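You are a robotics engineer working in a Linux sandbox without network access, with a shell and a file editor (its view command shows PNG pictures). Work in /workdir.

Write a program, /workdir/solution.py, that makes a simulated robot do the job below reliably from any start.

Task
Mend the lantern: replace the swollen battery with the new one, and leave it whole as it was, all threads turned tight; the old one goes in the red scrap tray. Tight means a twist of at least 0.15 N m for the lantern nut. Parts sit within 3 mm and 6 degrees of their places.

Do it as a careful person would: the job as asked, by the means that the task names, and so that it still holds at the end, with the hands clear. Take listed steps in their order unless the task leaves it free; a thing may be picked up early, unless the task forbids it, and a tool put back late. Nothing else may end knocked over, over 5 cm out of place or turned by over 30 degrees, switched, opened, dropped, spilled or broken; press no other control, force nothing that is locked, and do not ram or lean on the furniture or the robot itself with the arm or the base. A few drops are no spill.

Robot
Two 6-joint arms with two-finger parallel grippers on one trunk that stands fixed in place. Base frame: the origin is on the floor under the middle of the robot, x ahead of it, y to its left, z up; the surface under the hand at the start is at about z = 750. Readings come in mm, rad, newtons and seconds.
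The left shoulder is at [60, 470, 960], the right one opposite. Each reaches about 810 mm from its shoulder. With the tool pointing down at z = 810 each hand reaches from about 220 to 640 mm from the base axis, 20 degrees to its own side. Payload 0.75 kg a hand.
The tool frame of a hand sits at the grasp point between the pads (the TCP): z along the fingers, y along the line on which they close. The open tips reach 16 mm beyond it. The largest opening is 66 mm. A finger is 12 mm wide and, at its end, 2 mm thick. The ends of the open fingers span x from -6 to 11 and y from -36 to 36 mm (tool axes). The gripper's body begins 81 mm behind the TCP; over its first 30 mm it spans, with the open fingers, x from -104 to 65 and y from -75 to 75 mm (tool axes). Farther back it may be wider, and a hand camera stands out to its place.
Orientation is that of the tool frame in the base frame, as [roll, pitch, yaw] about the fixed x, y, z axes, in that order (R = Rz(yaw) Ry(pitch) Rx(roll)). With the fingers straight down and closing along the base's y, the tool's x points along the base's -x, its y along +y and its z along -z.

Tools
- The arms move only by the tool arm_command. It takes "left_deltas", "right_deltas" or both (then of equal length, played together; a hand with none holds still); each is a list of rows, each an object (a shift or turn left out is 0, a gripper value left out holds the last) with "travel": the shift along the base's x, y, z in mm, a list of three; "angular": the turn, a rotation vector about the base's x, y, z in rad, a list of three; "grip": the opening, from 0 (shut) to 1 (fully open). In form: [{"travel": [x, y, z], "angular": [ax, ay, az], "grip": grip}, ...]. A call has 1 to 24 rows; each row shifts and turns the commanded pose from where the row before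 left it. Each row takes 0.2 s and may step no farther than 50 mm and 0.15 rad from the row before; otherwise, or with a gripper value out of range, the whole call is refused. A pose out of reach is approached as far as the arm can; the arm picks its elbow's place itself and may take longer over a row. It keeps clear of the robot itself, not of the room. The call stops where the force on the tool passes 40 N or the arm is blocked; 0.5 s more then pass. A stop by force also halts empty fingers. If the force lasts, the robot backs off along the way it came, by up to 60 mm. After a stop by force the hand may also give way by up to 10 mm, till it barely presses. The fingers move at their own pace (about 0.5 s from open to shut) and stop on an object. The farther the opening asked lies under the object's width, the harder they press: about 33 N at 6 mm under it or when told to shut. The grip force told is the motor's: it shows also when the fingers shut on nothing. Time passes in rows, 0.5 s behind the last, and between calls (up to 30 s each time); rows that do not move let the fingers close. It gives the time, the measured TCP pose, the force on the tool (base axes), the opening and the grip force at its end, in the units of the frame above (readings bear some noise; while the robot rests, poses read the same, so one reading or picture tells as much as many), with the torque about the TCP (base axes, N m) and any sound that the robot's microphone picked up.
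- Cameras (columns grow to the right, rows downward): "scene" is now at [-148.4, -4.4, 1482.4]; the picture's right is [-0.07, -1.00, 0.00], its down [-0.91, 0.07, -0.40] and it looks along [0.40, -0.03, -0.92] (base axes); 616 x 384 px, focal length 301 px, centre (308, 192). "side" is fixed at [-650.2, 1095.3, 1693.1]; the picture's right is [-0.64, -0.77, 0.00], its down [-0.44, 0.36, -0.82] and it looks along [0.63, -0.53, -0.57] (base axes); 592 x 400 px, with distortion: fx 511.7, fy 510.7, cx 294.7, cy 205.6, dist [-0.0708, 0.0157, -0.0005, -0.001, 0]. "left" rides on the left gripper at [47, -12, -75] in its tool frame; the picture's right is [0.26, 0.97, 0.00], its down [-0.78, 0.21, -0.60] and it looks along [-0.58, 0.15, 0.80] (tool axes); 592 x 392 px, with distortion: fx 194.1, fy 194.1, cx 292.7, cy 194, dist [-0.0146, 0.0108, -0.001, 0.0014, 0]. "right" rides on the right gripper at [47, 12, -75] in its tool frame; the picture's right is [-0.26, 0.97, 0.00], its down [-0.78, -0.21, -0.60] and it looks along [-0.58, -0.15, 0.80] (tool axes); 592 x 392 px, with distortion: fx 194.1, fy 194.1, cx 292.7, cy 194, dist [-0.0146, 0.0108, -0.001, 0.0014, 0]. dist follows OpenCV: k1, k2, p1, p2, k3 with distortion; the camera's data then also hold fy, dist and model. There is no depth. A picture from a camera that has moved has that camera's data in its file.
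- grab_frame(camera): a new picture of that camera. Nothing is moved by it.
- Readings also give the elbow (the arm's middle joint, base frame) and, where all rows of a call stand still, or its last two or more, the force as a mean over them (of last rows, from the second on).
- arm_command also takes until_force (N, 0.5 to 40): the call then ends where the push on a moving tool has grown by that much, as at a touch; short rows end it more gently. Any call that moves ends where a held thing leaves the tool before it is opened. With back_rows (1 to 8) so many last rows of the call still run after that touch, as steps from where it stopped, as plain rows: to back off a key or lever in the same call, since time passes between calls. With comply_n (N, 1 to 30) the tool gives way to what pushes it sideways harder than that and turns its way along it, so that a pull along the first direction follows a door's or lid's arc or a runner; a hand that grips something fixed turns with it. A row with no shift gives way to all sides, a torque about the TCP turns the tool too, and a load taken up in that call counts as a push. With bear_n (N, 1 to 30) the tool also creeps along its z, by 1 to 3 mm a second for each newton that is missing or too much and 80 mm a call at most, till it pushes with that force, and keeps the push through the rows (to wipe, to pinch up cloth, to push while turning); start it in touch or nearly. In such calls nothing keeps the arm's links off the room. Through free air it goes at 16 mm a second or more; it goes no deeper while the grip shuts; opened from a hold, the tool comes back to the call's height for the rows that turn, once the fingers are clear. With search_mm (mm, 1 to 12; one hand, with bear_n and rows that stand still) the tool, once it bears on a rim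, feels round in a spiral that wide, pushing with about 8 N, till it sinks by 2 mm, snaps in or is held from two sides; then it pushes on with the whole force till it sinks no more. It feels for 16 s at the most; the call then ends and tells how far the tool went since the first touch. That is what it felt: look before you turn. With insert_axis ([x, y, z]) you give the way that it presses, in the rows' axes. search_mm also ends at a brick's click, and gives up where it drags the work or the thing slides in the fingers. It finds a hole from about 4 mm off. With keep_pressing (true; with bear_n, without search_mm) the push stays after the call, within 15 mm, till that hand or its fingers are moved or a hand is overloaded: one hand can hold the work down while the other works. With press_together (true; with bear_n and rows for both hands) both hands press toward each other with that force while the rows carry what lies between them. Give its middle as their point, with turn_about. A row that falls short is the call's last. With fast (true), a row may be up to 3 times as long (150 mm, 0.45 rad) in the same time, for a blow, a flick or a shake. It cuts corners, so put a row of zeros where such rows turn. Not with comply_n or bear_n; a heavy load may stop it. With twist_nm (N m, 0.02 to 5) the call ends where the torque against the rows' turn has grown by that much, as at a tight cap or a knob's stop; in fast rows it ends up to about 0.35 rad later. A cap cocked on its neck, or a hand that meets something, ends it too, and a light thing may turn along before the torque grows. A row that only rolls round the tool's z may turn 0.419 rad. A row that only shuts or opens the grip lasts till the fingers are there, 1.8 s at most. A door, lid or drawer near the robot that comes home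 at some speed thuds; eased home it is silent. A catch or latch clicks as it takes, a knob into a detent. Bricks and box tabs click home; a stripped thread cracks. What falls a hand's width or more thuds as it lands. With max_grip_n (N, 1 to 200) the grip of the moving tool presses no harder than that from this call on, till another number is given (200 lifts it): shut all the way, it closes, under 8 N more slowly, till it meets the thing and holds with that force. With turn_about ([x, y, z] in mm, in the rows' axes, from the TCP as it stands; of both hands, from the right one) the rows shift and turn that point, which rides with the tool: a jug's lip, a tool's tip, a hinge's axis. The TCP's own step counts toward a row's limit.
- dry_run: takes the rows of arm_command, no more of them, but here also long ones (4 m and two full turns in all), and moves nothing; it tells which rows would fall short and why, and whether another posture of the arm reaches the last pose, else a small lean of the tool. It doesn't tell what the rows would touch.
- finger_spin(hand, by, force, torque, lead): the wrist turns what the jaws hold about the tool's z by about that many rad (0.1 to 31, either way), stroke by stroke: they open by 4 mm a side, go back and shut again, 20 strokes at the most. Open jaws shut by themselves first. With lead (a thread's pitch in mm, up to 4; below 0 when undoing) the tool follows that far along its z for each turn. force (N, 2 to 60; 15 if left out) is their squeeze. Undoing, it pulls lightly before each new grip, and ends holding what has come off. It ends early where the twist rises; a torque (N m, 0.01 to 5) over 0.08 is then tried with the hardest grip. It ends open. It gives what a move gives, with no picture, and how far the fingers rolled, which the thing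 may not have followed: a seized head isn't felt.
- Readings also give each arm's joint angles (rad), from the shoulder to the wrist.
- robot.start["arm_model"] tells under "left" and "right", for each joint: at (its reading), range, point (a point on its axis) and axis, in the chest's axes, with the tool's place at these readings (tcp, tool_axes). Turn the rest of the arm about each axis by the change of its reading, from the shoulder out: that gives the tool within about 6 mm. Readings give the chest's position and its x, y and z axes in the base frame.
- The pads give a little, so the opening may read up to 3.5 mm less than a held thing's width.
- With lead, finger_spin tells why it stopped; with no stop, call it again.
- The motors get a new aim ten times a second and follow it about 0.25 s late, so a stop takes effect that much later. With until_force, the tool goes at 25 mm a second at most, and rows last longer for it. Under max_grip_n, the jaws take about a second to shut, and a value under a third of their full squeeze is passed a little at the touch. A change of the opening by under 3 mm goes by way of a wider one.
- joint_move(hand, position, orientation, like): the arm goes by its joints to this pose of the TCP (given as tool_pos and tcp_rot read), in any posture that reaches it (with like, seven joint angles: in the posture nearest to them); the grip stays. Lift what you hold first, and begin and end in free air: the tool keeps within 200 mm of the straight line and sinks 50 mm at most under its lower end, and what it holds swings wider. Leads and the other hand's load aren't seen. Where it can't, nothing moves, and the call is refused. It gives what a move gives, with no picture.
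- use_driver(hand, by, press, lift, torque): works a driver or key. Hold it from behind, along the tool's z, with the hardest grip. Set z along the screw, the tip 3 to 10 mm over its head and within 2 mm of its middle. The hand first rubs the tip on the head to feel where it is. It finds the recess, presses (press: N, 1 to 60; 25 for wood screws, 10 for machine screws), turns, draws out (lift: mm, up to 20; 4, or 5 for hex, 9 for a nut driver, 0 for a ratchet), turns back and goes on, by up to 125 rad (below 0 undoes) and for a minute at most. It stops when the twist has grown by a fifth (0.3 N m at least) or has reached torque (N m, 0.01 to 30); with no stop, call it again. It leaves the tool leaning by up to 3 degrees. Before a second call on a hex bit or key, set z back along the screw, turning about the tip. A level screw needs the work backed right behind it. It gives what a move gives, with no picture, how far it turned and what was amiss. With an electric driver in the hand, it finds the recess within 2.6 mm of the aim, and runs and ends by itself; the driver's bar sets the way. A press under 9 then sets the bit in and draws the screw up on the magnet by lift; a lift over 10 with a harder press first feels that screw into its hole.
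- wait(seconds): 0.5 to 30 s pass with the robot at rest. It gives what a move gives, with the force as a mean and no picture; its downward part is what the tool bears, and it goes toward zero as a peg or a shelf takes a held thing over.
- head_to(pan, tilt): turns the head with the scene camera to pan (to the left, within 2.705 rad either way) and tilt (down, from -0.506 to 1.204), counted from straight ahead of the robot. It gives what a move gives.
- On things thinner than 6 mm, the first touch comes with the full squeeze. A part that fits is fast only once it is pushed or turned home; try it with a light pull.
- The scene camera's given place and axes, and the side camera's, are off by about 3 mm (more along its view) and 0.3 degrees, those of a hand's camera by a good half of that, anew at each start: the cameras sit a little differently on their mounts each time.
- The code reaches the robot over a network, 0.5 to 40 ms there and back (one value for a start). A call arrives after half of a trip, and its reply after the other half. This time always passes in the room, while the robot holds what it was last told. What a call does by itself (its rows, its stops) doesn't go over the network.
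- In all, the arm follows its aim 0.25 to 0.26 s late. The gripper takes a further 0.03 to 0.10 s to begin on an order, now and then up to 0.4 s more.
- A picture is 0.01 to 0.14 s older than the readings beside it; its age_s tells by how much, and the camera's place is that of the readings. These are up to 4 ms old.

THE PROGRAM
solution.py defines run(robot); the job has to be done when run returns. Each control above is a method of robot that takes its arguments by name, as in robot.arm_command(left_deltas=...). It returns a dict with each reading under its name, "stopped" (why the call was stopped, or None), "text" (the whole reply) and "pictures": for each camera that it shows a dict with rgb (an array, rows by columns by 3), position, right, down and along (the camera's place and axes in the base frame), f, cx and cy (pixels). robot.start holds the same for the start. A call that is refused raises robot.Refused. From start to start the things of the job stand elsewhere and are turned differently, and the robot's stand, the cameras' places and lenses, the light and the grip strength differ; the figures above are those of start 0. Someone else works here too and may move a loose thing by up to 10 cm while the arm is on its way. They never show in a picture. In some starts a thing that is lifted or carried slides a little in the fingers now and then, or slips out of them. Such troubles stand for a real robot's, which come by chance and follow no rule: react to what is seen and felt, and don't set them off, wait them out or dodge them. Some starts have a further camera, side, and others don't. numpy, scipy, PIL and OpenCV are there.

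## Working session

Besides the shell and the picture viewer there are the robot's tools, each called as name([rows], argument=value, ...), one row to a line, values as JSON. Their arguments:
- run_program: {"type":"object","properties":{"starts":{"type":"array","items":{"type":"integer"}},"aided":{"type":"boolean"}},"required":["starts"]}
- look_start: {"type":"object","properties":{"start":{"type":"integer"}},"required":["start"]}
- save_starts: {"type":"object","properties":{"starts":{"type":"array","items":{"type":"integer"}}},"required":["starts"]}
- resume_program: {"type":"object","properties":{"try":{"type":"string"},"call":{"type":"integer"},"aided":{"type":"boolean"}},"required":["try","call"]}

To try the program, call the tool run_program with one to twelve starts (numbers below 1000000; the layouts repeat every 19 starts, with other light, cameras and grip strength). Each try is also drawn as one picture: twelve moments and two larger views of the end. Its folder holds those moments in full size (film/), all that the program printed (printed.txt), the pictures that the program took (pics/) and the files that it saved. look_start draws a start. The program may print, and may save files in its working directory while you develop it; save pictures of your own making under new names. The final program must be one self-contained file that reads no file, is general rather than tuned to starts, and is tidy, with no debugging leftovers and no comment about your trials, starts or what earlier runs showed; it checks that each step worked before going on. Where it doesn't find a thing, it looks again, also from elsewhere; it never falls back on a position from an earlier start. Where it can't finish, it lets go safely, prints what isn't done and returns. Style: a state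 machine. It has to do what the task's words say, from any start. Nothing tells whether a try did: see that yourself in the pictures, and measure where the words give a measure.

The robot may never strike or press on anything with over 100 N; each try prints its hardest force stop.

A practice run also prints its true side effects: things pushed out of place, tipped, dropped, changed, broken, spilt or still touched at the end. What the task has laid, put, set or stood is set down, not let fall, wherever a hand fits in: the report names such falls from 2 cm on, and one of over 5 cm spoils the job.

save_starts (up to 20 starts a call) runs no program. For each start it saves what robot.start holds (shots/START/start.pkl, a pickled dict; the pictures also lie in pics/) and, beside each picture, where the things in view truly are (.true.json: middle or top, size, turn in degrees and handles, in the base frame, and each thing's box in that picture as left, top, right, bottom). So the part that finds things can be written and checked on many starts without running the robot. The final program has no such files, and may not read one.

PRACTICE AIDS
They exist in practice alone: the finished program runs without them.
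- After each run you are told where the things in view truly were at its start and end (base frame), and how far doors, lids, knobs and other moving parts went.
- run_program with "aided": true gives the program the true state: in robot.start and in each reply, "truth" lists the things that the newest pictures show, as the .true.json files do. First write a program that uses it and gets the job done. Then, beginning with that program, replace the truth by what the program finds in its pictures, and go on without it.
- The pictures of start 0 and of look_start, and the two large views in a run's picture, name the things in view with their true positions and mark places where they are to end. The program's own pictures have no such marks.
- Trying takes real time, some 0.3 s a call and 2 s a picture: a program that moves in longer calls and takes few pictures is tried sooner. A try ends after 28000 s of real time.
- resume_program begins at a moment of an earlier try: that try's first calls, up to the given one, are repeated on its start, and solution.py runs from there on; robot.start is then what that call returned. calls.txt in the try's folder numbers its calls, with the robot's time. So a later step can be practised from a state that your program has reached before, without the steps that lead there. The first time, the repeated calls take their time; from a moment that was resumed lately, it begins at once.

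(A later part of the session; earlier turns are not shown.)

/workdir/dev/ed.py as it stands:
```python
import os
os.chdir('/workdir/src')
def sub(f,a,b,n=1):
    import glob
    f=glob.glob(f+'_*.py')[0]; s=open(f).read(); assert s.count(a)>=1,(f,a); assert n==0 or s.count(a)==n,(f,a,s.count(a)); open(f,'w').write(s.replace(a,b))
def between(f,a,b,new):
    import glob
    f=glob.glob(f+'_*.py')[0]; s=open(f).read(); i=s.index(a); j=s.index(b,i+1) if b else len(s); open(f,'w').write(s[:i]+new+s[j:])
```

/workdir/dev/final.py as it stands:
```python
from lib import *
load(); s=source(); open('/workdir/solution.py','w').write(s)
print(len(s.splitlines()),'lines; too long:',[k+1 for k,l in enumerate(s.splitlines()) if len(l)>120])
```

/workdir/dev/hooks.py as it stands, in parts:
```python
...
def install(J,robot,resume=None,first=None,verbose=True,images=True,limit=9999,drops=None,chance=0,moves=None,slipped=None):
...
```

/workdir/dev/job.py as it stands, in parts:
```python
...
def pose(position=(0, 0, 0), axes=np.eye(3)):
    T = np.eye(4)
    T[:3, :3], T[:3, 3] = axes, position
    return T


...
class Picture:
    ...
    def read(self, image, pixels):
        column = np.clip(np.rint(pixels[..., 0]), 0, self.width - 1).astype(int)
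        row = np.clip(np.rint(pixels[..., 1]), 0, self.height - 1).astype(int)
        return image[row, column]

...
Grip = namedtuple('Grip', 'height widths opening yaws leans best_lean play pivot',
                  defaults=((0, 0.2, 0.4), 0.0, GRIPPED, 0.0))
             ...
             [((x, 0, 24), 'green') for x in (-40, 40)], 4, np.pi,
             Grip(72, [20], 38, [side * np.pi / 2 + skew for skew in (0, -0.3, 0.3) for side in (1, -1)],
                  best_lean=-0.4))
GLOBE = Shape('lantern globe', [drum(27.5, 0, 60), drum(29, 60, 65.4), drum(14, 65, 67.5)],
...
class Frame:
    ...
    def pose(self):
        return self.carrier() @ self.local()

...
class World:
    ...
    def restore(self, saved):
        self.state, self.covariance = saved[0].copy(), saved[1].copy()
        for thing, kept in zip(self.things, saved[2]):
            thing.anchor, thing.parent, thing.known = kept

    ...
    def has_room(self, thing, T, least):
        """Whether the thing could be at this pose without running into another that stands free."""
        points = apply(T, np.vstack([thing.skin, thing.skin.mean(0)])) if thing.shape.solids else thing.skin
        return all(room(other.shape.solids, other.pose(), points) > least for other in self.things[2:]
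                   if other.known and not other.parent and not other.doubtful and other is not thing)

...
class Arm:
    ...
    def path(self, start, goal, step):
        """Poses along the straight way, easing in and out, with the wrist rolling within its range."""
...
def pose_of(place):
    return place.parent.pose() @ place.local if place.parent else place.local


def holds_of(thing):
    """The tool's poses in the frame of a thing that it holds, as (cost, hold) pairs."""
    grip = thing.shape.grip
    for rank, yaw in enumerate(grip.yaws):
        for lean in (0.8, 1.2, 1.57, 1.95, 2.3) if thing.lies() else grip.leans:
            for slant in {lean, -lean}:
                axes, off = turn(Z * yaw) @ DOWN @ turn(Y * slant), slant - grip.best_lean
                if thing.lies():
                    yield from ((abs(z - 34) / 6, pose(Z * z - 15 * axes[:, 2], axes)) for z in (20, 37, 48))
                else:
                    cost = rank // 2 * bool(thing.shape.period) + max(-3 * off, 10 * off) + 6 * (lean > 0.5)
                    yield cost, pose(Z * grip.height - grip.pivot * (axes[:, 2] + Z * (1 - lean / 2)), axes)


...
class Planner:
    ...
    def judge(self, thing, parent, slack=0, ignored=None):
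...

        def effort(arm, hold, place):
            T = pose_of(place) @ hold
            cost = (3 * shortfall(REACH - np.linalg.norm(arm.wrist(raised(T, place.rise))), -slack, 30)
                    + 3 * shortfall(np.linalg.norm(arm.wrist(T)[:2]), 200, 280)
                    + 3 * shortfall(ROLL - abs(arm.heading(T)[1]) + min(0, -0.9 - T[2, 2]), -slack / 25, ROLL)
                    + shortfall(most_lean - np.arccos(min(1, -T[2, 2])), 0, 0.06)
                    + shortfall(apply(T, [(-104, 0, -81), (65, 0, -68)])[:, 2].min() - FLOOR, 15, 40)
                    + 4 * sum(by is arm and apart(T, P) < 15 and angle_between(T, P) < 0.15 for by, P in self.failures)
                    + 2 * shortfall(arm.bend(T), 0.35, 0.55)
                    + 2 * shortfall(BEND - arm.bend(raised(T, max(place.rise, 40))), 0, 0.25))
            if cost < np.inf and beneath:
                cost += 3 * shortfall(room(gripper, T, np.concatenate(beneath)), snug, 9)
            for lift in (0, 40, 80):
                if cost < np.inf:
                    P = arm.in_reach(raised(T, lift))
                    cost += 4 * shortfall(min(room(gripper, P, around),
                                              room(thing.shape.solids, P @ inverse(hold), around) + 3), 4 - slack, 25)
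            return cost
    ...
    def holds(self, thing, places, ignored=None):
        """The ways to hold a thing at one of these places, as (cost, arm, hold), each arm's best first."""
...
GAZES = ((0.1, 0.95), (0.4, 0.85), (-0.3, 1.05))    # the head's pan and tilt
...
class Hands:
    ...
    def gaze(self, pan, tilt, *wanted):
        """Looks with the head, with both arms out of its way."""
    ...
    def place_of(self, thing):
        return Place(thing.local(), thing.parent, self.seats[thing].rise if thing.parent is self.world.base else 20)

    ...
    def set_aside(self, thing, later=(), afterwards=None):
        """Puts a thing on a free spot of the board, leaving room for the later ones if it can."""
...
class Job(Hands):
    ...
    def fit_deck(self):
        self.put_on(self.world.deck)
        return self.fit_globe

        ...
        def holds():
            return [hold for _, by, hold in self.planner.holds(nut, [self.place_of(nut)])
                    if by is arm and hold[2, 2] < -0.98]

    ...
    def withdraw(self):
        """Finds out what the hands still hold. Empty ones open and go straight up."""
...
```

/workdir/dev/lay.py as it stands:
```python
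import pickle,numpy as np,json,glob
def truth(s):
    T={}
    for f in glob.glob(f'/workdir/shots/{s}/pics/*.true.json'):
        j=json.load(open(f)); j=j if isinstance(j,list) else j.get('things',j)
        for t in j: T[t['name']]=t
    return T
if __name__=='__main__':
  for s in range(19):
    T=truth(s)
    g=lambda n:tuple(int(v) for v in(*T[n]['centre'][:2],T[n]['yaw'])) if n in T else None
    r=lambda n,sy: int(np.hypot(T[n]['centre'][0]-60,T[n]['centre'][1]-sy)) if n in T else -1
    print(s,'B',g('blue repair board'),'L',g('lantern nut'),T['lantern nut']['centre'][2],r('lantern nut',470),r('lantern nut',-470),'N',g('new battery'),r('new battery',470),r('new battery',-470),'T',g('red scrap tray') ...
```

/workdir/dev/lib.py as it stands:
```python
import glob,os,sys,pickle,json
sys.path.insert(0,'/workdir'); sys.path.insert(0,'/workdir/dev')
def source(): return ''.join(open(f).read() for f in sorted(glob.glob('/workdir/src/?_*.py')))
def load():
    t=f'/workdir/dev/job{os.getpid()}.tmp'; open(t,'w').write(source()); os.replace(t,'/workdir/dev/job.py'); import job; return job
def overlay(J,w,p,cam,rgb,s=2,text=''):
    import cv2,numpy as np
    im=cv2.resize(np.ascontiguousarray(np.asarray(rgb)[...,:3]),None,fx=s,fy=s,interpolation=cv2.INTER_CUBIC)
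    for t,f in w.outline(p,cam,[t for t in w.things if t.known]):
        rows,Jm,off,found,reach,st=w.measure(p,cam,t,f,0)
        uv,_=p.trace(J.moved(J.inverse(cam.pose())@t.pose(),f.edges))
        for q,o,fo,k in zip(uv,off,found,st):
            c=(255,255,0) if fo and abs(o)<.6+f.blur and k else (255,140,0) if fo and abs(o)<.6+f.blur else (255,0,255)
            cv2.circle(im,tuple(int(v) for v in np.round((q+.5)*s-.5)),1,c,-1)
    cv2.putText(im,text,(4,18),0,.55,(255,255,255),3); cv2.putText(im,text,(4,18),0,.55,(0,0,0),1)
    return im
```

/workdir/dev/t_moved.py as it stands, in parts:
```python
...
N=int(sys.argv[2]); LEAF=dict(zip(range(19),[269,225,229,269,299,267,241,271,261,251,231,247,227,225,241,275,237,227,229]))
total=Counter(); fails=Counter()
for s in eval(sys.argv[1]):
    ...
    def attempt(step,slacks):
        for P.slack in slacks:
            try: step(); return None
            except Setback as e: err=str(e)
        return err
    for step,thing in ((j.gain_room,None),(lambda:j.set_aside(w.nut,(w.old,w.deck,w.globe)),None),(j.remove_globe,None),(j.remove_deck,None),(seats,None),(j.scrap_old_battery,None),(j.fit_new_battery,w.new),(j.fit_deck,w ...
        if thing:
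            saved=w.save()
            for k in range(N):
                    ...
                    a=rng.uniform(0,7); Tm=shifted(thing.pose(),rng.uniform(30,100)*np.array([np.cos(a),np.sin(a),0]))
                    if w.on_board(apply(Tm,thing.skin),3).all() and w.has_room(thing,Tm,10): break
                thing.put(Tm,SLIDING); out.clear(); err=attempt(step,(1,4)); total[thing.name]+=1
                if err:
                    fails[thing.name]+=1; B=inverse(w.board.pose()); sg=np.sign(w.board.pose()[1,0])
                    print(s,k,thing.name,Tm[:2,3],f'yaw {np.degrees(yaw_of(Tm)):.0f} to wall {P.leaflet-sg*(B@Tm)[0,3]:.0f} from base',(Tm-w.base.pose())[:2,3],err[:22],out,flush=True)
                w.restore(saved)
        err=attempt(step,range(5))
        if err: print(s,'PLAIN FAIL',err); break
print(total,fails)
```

```bash
cd /workdir/dev; sed -e 's/^                if err:/                if err:\n                    print("  ",thing.name,"holds",len(P.holds(thing,[j.place_of(thing)])),"seat",len(P.holds(thing,[j.seats[thing]])),"spots",len(P.spots(thing)),[(t.name[-5:],t.pose()[:3,3],t.doubtful) for t in w.things[2:6]])/' t_moved.py  > t_moved2.py; (OMP_NUM_THREADS=1 timeout 150 python -u t_moved2.py "[14]" 10 > /tmp/m0.txt 2>&1 &  OMP_NUM_THREADS=1 timeout 150 python -u t_moved2.py "[9]" 10 > /tmp/m1.txt 2>&1; wait); cat /tmp/m0.txt /tmp/m1.txt
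```

```text
   lantern deck holds 0 seat 16 spots 724 [(' base', array([438.,  79., 756.]), False), (' deck', array([430., 279., 756.]), True), ('globe', array([528., 141., 756.]), False), ('n nut', array([501., 202., 756.]), False)]
14 1 lantern deck [430. 279.] yaw -92 to wall 18 from base [ -8. 200.] no arm can bring the l []
   lantern deck holds 0 seat 16 spots 724 [(' base', array([438.,  79., 756.]), False), (' deck', array([480., 171., 756.]), True), ('globe', array([528., 141., 756.]), False), ('n nut', array([501., 202., 756.]), False)]
14 2 lantern deck [480. 171.] yaw -92 to wall 123 from base [42. 92.] no arm can bring the l []
   lantern deck holds 0 seat 16 spots 724 [(' base', array([438.,  79., 756.]), False), (' deck', array([505., 177., 756.]), True), ('globe', array([528., 141., 756.]), False), ('n nut', array([501., 202., 756.]), False)]
14 4 lantern deck [505. 177.] yaw -92 to wall 115 from base [67. 98.] no arm can bring the l []
   lantern deck holds 0 seat 16 spots 724 [(' base', array([438.,  79., 756.]), False), (' deck', array([476., 138., 756.]), True), ('globe', array([528., 141., 756.]), False), ('n nut', array([501., 202., 756.]), False)]
14 5 lantern deck [476. 138.] yaw -92 to wall 156 from base [38. 59.] no arm can bring the l []
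   lantern deck holds 0 seat 16 spots 724 [(' base', array([438.,  79., 756.]), False), (' deck', array([478., 258., 756.]), True), ('globe', array([528., 141., 756.]), False), ('n nut', array([501., 202., 756.]), False)]
14 6 lantern deck [478. 258.] yaw -92 to wall 36 from base [ 40. 179.] no arm can bring the l []
   lantern deck holds 0 seat 16 spots 724 [(' base', array([438.,  79., 756.]), False), (' deck', array([471., 205., 756.]), True), ('globe', array([528., 141., 756.]), False), ('n nut', array([501., 202., 756.]), True)]
14 7 lantern deck [471. 205.] yaw -92 to wall 89 from base [ 33. 126.] no arm can bring the l []
   lantern deck holds 0 seat 16 spots 724 [(' base', array([438.,  79., 756.]), False), (' deck', array([467., 210., 756.]), True), ('globe', array([528., 141., 756.]), False), ('n nut', array([501., 202., 756.]), True)]
14 9 lantern deck [467. 210.] yaw -92 to wall 85 from base [ 29. 131.] no arm can bring the l []
   lantern globe holds 0 seat 16 spots 1856 [(' base', array([438.,  79., 756.]), False), (' deck', array([438.,  79., 806.]), True), ('globe', array([506.,  52., 756.]), True), ('n nut', array([501., 202., 756.]), True)]
14 1 lantern globe [506.  52.] yaw -47 to wall 240 from base [ 68. -27.] no arm can bring the l []
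   lantern globe holds 0 seat 16 spots 1856 [(' base', array([438.,  79., 756.]), False), (' deck', array([438.,  79., 806.]), True), ('globe', array([466., 214., 756.]), True), ('n nut', array([501., 202., 756.]), True)]
14 2 lantern globe [466. 214.] yaw -47 to wall 80 from base [ 28. 135.] no arm can bring the l []
   lantern globe holds 0 seat 16 spots 1856 [(' base', array([438.,  79., 756.]), False), (' deck', array([438.,  79., 806.]), True), ('globe', array([517., 199., 756.]), True), ('n nut', array([501., 202., 756.]), True)]
14 5 lantern globe [517. 199.] yaw -47 to wall 93 from base [ 79. 120.] no arm can bring the l []
   lantern globe holds 0 seat 16 spots 1856 [(' base', array([438.,  79., 756.]), False), (' deck', array([438.,  79., 806.]), True), ('globe', array([521.,  45., 756.]), True), ('n nut', array([501., 202., 756.]), True)]
14 6 lantern globe [521.  45.] yaw -47 to wall 247 from base [ 83. -34.] no arm can bring the l []
   lantern globe holds 0 seat 16 spots 1856 [(' base', array([438.,  79., 756.]), False), (' deck', array([438.,  79., 806.]), True), ('globe', array([504., 169., 756.]), True), ('n nut', array([501., 202., 756.]), True)]
14 7 lantern globe [504. 169.] yaw -47 to wall 124 from base [66. 90.] no arm can bring the l []
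   lantern globe holds 0 seat 16 spots 1856 [(' base', array([438.,  79., 756.]), False), (' deck', array([438.,  79., 806.]), True), ('globe', array([521.,  46., 756.]), True), ('n nut', array([501., 202., 756.]), True)]
14 8 lantern globe [521.  46.] yaw -47 to wall 246 from base [ 83. -33.] no arm can bring the l []
   lantern nut holds 0 seat 16 spots 2400 [(' base', array([438.,  79., 756.]), False), (' deck', array([438.,  79., 806.]), True), ('globe', array([438.,  79., 830.]), True), ('n nut', array([422., 161., 756.]), True)]
14 3 lantern nut [422. 161.] yaw -47 to wall 135 from base [-16.  82.] no arm can bring the l []
   lantern nut holds 0 seat 16 spots 2400 [(' base', array([438.,  79., 756.]), False), (' deck', array([438.,  79., 806.]), True), ('globe', array([438.,  79., 830.]), True), ('n nut', array([461., 164., 756.]), True)]
14 6 lantern nut [461. 164.] yaw -47 to wall 131 from base [23. 85.] no arm can bring the l []
Counter({'new battery': 10, 'lantern deck': 10, 'lantern globe': 10, 'lantern nut': 10}) Counter({'lantern deck': 7, 'lantern globe': 6, 'lantern nut': 2})
   lantern deck holds 0 seat 21 spots 842 [(' base', array([403.,  46., 756.]), False), (' deck', array([402., 228., 756.]), True), ('globe', array([489.,  90., 756.]), False), ('n nut', array([469., 160., 756.]), False)]
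9 0 lantern deck [402. 228.] yaw -0 to wall 23 from base [ -1. 182.] no arm can bring the l []
   lantern deck holds 0 seat 21 spots 842 [(' base', array([403.,  46., 756.]), False), (' deck', array([388., 221., 756.]), True), ('globe', array([489.,  90., 756.]), False), ('n nut', array([469., 160., 756.]), False)]
9 2 lantern deck [388. 221.] yaw -0 to wall 31 from base [-15. 175.] no arm can bring the l []
   lantern deck holds 0 seat 21 spots 842 [(' base', array([403.,  46., 756.]), False), (' deck', array([435.,  98., 756.]), True), ('globe', array([489.,  90., 756.]), False), ('n nut', array([469., 160., 756.]), False)]
9 5 lantern deck [435.  98.] yaw -0 to wall 153 from base [32. 52.] no arm can bring the l []
   lantern deck holds 0 seat 21 spots 842 [(' base', array([403.,  46., 756.]), False), (' deck', array([440., 169., 756.]), True), ('globe', array([489.,  90., 756.]), False), ('n nut', array([469., 160., 756.]), True)]
9 8 lantern deck [440. 169.] yaw -0 to wall 82 from base [ 37. 123.] no arm can bring the l []
   lantern deck holds 0 seat 21 spots 842 [(' base', array([403.,  46., 756.]), False), (' deck', array([470., 163., 756.]), True), ('globe', array([489.,  90., 756.]), False), ('n nut', array([469., 160., 756.]), True)]
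9 9 lantern deck [470. 163.] yaw -0 to wall 88 from base [ 67. 117.] no arm can bring the l []
   lantern globe holds 0 seat 25 spots 1952 [(' base', array([403.,  46., 756.]), False), (' deck', array([403.,  46., 806.]), True), ('globe', array([473., 161., 756.]), False), ('n nut', array([469., 160., 756.]), True)]
9 0 lantern globe [473. 161.] yaw -135 to wall 90 from base [ 70. 115.] no arm can bring the l []
   lantern globe holds 0 seat 25 spots 1952 [(' base', array([403.,  46., 756.]), False), (' deck', array([403.,  46., 806.]), True), ('globe', array([433., 155., 756.]), False), ('n nut', array([469., 160., 756.]), True)]
9 1 lantern globe [433. 155.] yaw -135 to wall 96 from base [ 30. 109.] no arm can bring the l []
   lantern globe holds 0 seat 25 spots 1952 [(' base', array([403.,  46., 756.]), False), (' deck', array([403.,  46., 806.]), True), ('globe', array([484., 173., 756.]), False), ('n nut', array([469., 160., 756.]), True)]
9 2 lantern globe [484. 173.] yaw -135 to wall 78 from base [ 81. 127.] no arm can bring the l []
   lantern globe holds 0 seat 25 spots 1952 [(' base', array([403.,  46., 756.]), False), (' deck', array([403.,  46., 806.]), True), ('globe', array([487., 137., 756.]), False), ('n nut', array([469., 160., 756.]), True)]
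9 5 lantern globe [487. 137.] yaw -135 to wall 114 from base [84. 91.] no arm can bring the l []
   lantern globe holds 0 seat 25 spots 1952 [(' base', array([403.,  46., 756.]), False), (' deck', array([403.,  46., 806.]), True), ('globe', array([438., 146., 756.]), False), ('n nut', array([469., 160., 756.]), True)]
9 6 lantern globe [438. 146.] yaw -135 to wall 105 from base [ 35. 100.] no arm can bring the l []
   lantern globe holds 0 seat 25 spots 1952 [(' base', array([403.,  46., 756.]), False), (' deck', array([403.,  46., 806.]), True), ('globe', array([454., 142., 756.]), False), ('n nut', array([469., 160., 756.]), True)]
9 7 lantern globe [454. 142.] yaw -135 to wall 110 from base [51. 96.] no arm can bring the l []
   lantern globe holds 0 seat 25 spots 1952 [(' base', array([403.,  46., 756.]), False), (' deck', array([403.,  46., 806.]), True), ('globe', array([455., 126., 756.]), False), ('n nut', array([469., 160., 756.]), True)]
9 8 lantern globe [455. 126.] yaw -135 to wall 125 from base [52. 80.] no arm can bring the l []
   lantern nut holds 0 seat 25 spots 2400 [(' base', array([403.,  46., 756.]), False), (' deck', array([403.,  46., 806.]), True), ('globe', array([403.,  46., 830.]), False), ('n nut', array([397., 159., 756.]), True)]
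9 8 lantern nut [397. 159.] yaw -0 to wall 92 from base [ -6. 113.] no arm can bring the l []
Counter({'new battery': 10, 'lantern deck': 10, 'lantern globe': 10, 'lantern nut': 10}) Counter({'lantern globe': 7, 'lantern deck': 5, 'lantern nut': 1})
```

```bash
cd /workdir/dev; python - <<'E'
s=open('t_moved.py').read()
s=s.replace("has_room(thing,Tm,10): break\n","has_room(thing,Tm,10): break\n                else: continue\n")
s=s.replace("                w.restore(saved)\n","                w.restore(saved)\n                for t in w.things: t.doubtful=False\n")
s=s.replace("err=attempt(step,(1,4))","P.slack=4; here=[j.place_of(thing)]; err=None if FULL==0 and P.holds(thing,here) else attempt(step,(1,4) if FULL else (4,))")
s=s.replace("total=Counter();","FULL=int(sys.argv[3]); WHICH=sys.argv[4].split(','); total=Counter();")
s=s.replace("        if thing:\n","        if thing and thing.name.split()[-1] in WHICH:\n")
open('t_moved.py','w').write(s)
from ed import *
sub('c',"""             Grip(72, [20], 38, [side * np.pi / 2 + skew for skew in (0, -0.3, 0.3) for side in (1, -1)],
                  best_lean=-0.4))""","""             Grip(72, [20], 38, [side * np.pi / 2 + skew for skew in (0, -0.3, 0.3, -0.7, 0.7, -1.1, 1.1, np.pi / 2)
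                                 for side in (1, -1)], (0, 0.2, 0.4, 0.6, 0.8), -0.4))""")
sub('f',"""                    cost = rank // 2 * bool(thing.shape.period) + max(-3 * off, 10 * off) + 6 * (lean > 0.5)
""","""                    cost = ((rank // 2 + 10 * (rank > 5)) * bool(thing.shape.period)
                            + max(-3 * off, 10 * off) + 6 * (lean > 0.5))
""")
sub('f',"""        def effort(arm, hold, place):
            T = pose_of(place) @ hold
""","""        def effort(arm, hold, place):
            if parent and thing is self.world.deck and abs(hold[1, 1]) > 0.45:
                return np.inf    # seen from its end, the deck hides the base beneath it
            T = pose_of(place) @ hold
""")
E
cd /workdir/dev; (OMP_NUM_THREADS=1 timeout 280 python -u t_moved.py "[1,9,14,2,10,13,16,18,17,12]" 12 1 deck > /tmp/m0.txt 2>&1 &  OMP_NUM_THREADS=1 timeout 280 python -u t_moved.py "[0,3,4,5,6,7,8,11,15]" 12 1 deck > /tmp/m1.txt 2>&1; wait); cat /tmp/m0.txt /tmp/m1.txt
```

```text
Counter({'lantern deck': 108}) Counter()
```

```bash
cd /workdir/dev; ls ../runs/035_start19[3456]/ck_*fit_deck*; cat mk.py; python mk.py "limit=900" >/dev/null; cat > /workdir/solution.py <<'E'
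import sys,glob
sys.path.insert(0,'/workdir/dev')
import job as J, hooks, numpy as np
def run(robot):
    job=hooks.install(J,robot,limit=900,resume=sorted(glob.glob('/workdir/runs/035_start194/ck_*fit_deck.pkl'))[0])
    deck=job.world.deck; all_holds=J.holds_of
    for want in ((-0.8,0.0),(0.6,1.0),(0.8,0.64),(-0.4,0.89)):
        def some(t):
            for c,h in all_holds(t):
                if t is not deck or abs(np.arcsin(h[2,0])-want[0])<.01 and abs(abs(h[1,1])-want[1])<.02: yield c,h
        J.holds_of=some
        try: job.set_aside(deck); print(want,'moved',deck.pose()[:3,3])
        except J.Setback as e: print(want,'SETBACK',e); deck.doubtful=False; job.withdraw()
    J.holds_of=all_holds
    print(job.fit_deck().__name__); job.withdraw(); job.gaze(*J.GAZES[0])
E
python -c "from lib import *; load()"
```

```text
../runs/035_start193/ck_0349_fit_deck.pkl
../runs/035_start193/ck_0381_fit_deck.pkl
../runs/035_start194/ck_0353_fit_deck.pkl
../runs/035_start194/ck_0381_fit_deck.pkl
../runs/035_start195/ck_0311_fit_deck.pkl
../runs/035_start196/ck_0364_fit_deck.pkl
import sys
from lib import *
load()
extra=sys.argv[1] if len(sys.argv)>1 else ''
open('/workdir/solution.py','w').write(f'''import sys
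sys.path.insert(0,'/workdir/dev')
import job as J, hooks
def run(robot):
    hooks.install(J,robot,{extra}).run()
''')
```

```bash
cd /workdir; sed -i 's/035_start194/035_start195/' solution.py; grep -c . runs/035_start195/calls.txt; grep STATE runs/035_start195/log.txt
```

```text
662
#0 t0 STATE survey
#25 t40 STATE gain_room
#25 t40 STATE unscrew_nut
#125 t189 STATE remove_globe
#154 t227 STATE remove_deck
#186 t270 STATE find_old_battery
#190 t275 STATE scrap_old_battery
#262 t388 STATE fit_new_battery
#284 t421 STATE fit_new_battery
#311 t454 STATE fit_deck
#459 t659 STATE fit_globe
#500 t712 STATE start_nut
#534 t755 STATE start_nut
#573 t810 STATE screw_nut
#613 t874 STATE tighten_nut
#652 t932 STATE inspect
```

resume_program(try="035_start195", call=311, aided=true)

```text
start 195: the program ran to its end; ended at 667 s after 168 calls; force stops 0; side effects: none; picture: runs/039_start195/film.png
truly, at the start (base frame, mm): lantern base middle [302.0, 188.0, 830.0], turned -40.0 degrees; new battery middle [385.0, 80.0, 788.0], turned 71.0 degrees; lantern deck middle [303.0, 188.0, 845.0], turned -40.0 degrees; lantern globe middle [303.0, 188.0, 864.0], turned -40.0 degrees; lantern nut middle [303.0, 188.0, 906.0], turned -40.0 degrees; red scrap tray inside top [325.0, -214.0, 754.0], turned -62.0 degrees; blue repair board middle [321.0, 101.0, 754.0], turned -93.0 degrees; tweezers middle [479.0, -28.0, 755.0], turned 76.0 degrees; lantern leaflet middle [328.0, 583.0, 883.0], turned -92.0 degrees; tweezer leaf middle [481.0, -41.0, 754.0], turned to -0.0 degrees (shut 0.0, open 4.0); red scrap tray middle [325.0, -214.0, 765.0], turned -62.0 degrees; driver chip middle [483.0, 80.0, 751.0], turned -50.0 degrees; red probe lead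 middle [505.0, 62.0, 753.0]; black crocodile clip middle [473.0, 511.0, 754.0], turned 176.0 degrees; black tester clip middle [546.0, 259.0, 755.0], turned -56.0 degrees; green hook clip lead middle [571.0, 400.0, 752.0]
truly, at the end (base frame, mm): lantern base middle [302.0, 187.0, 830.0], turned -39.0 degrees; new battery middle [282.0, 204.0, 793.0], turned -39.0 degrees; lantern deck middle [303.0, 187.0, 845.0], turned -39.0 degrees; lantern globe middle [388.0, 247.0, 790.0], turned 42.0 degrees; lantern nut middle [252.0, -68.0, 764.0], turned 29.0 degrees; swollen battery middle [332.0, -212.0, 786.0], turned -130.0 degrees; red scrap tray inside top [326.0, -214.0, 754.0], turned -62.0 degrees; lantern leaflet middle [328.0, 583.0, 883.0], turned -92.0 degrees; short stand iron plug middle [487.0, -580.0, 801.0], turned 90.0 degrees; iron strip switch middle [486.0, -525.0, 781.0], turned to -12.0 degrees (shut -12.0, open 12.0); spring stand iron plug middle [487.0, -640.0, 801.0], turned 90.0 degrees; red scrap tray middle [326.0, -214.0, 765.0], turned -62.0 degrees; green hook clip lead middle [571.0, 400.0, 752.0]; empty bulb housing middle [550.0, -272.0, 769.0], turned 71.0 degrees; yellow hook clip lead middle [575.0, 403.0, 752.0]; red hook clip lead middle [584.0, 400.0, 752.0]
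truly, parts that move: tweezer leaf turns from 0 (shut) to 4 (open) degrees: -0 at the start, -0 to -0 on the way, -0 at the end; iron strip switch turns from -12 (shut) to 12 (open) degrees: -12 at the start, -12 to -12 on the way, -12 at the end
(-0.8, 0.0) moved [376.   49.7 756. ]
(0.6, 1.0) moved [296.6  24.6 756. ]
(0.8, 0.64) moved [304.8  15.2 756. ]
(-0.4, 0.89) moved [306.1  35.7 756. ]
fit_globe
```

```bash
cd /workdir; cp -r src src_v11; cd dev; python final.py; head -c 300 ../solution.py; python -m pyflakes ../solution.py 2>&1 | head; diff -r ../src_v10 ../src
```

```text
1942 lines; too long: []
"""Mend the lantern: swap its swollen battery for the new one and close it again.

The arms' readings are only roughly true, so one Kalman filter keeps the arms' errors, the cameras'
mounts and the poses of all things, and every picture corrects it by the edges of known shapes.
A state machine takes
python3.13: No module named pyflakes
diff -r ../src_v10/c_shapes.py ../src/c_shapes.py
63,64c63,64
<              Grip(72, [20], 38, [side * np.pi / 2 + skew for skew in (0, -0.3, 0.3) for side in (1, -1)],
<                   best_lean=-0.4))
---
>              Grip(72, [20], 38, [side * np.pi / 2 + skew for skew in (0, -0.3, 0.3, -0.7, 0.7, -1.1, 1.1, np.pi / 2)
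>                                  for side in (1, -1)], (0, 0.2, 0.4, 0.6, 0.8), -0.4))
diff -r ../src_v10/d_world.py ../src/d_world.py
277c277
<         white = light > (np.median(light.min(1)) + np.median(light[:, -10:])) / 2 + 5
---
>         white = light > (np.median(light.min(1)) + np.median(light.max(1))) / 2 + 5
diff -r ../src_v10/f_plan.py ../src/f_plan.py
30c30,31
<                     cost = rank // 2 * bool(thing.shape.period) + max(-3 * off, 10 * off) + 6 * (lean > 0.5)
---
>                     cost = ((rank // 2 + 10 * (rank > 5)) * bool(thing.shape.period)
>                             + max(-3 * off, 10 * off) + 6 * (lean > 0.5))
65a67,68
>             if parent and thing is self.world.deck and abs(hold[1, 1]) > 0.45:
>                 return np.inf    # seen from its end, the deck hides the base beneath it
```

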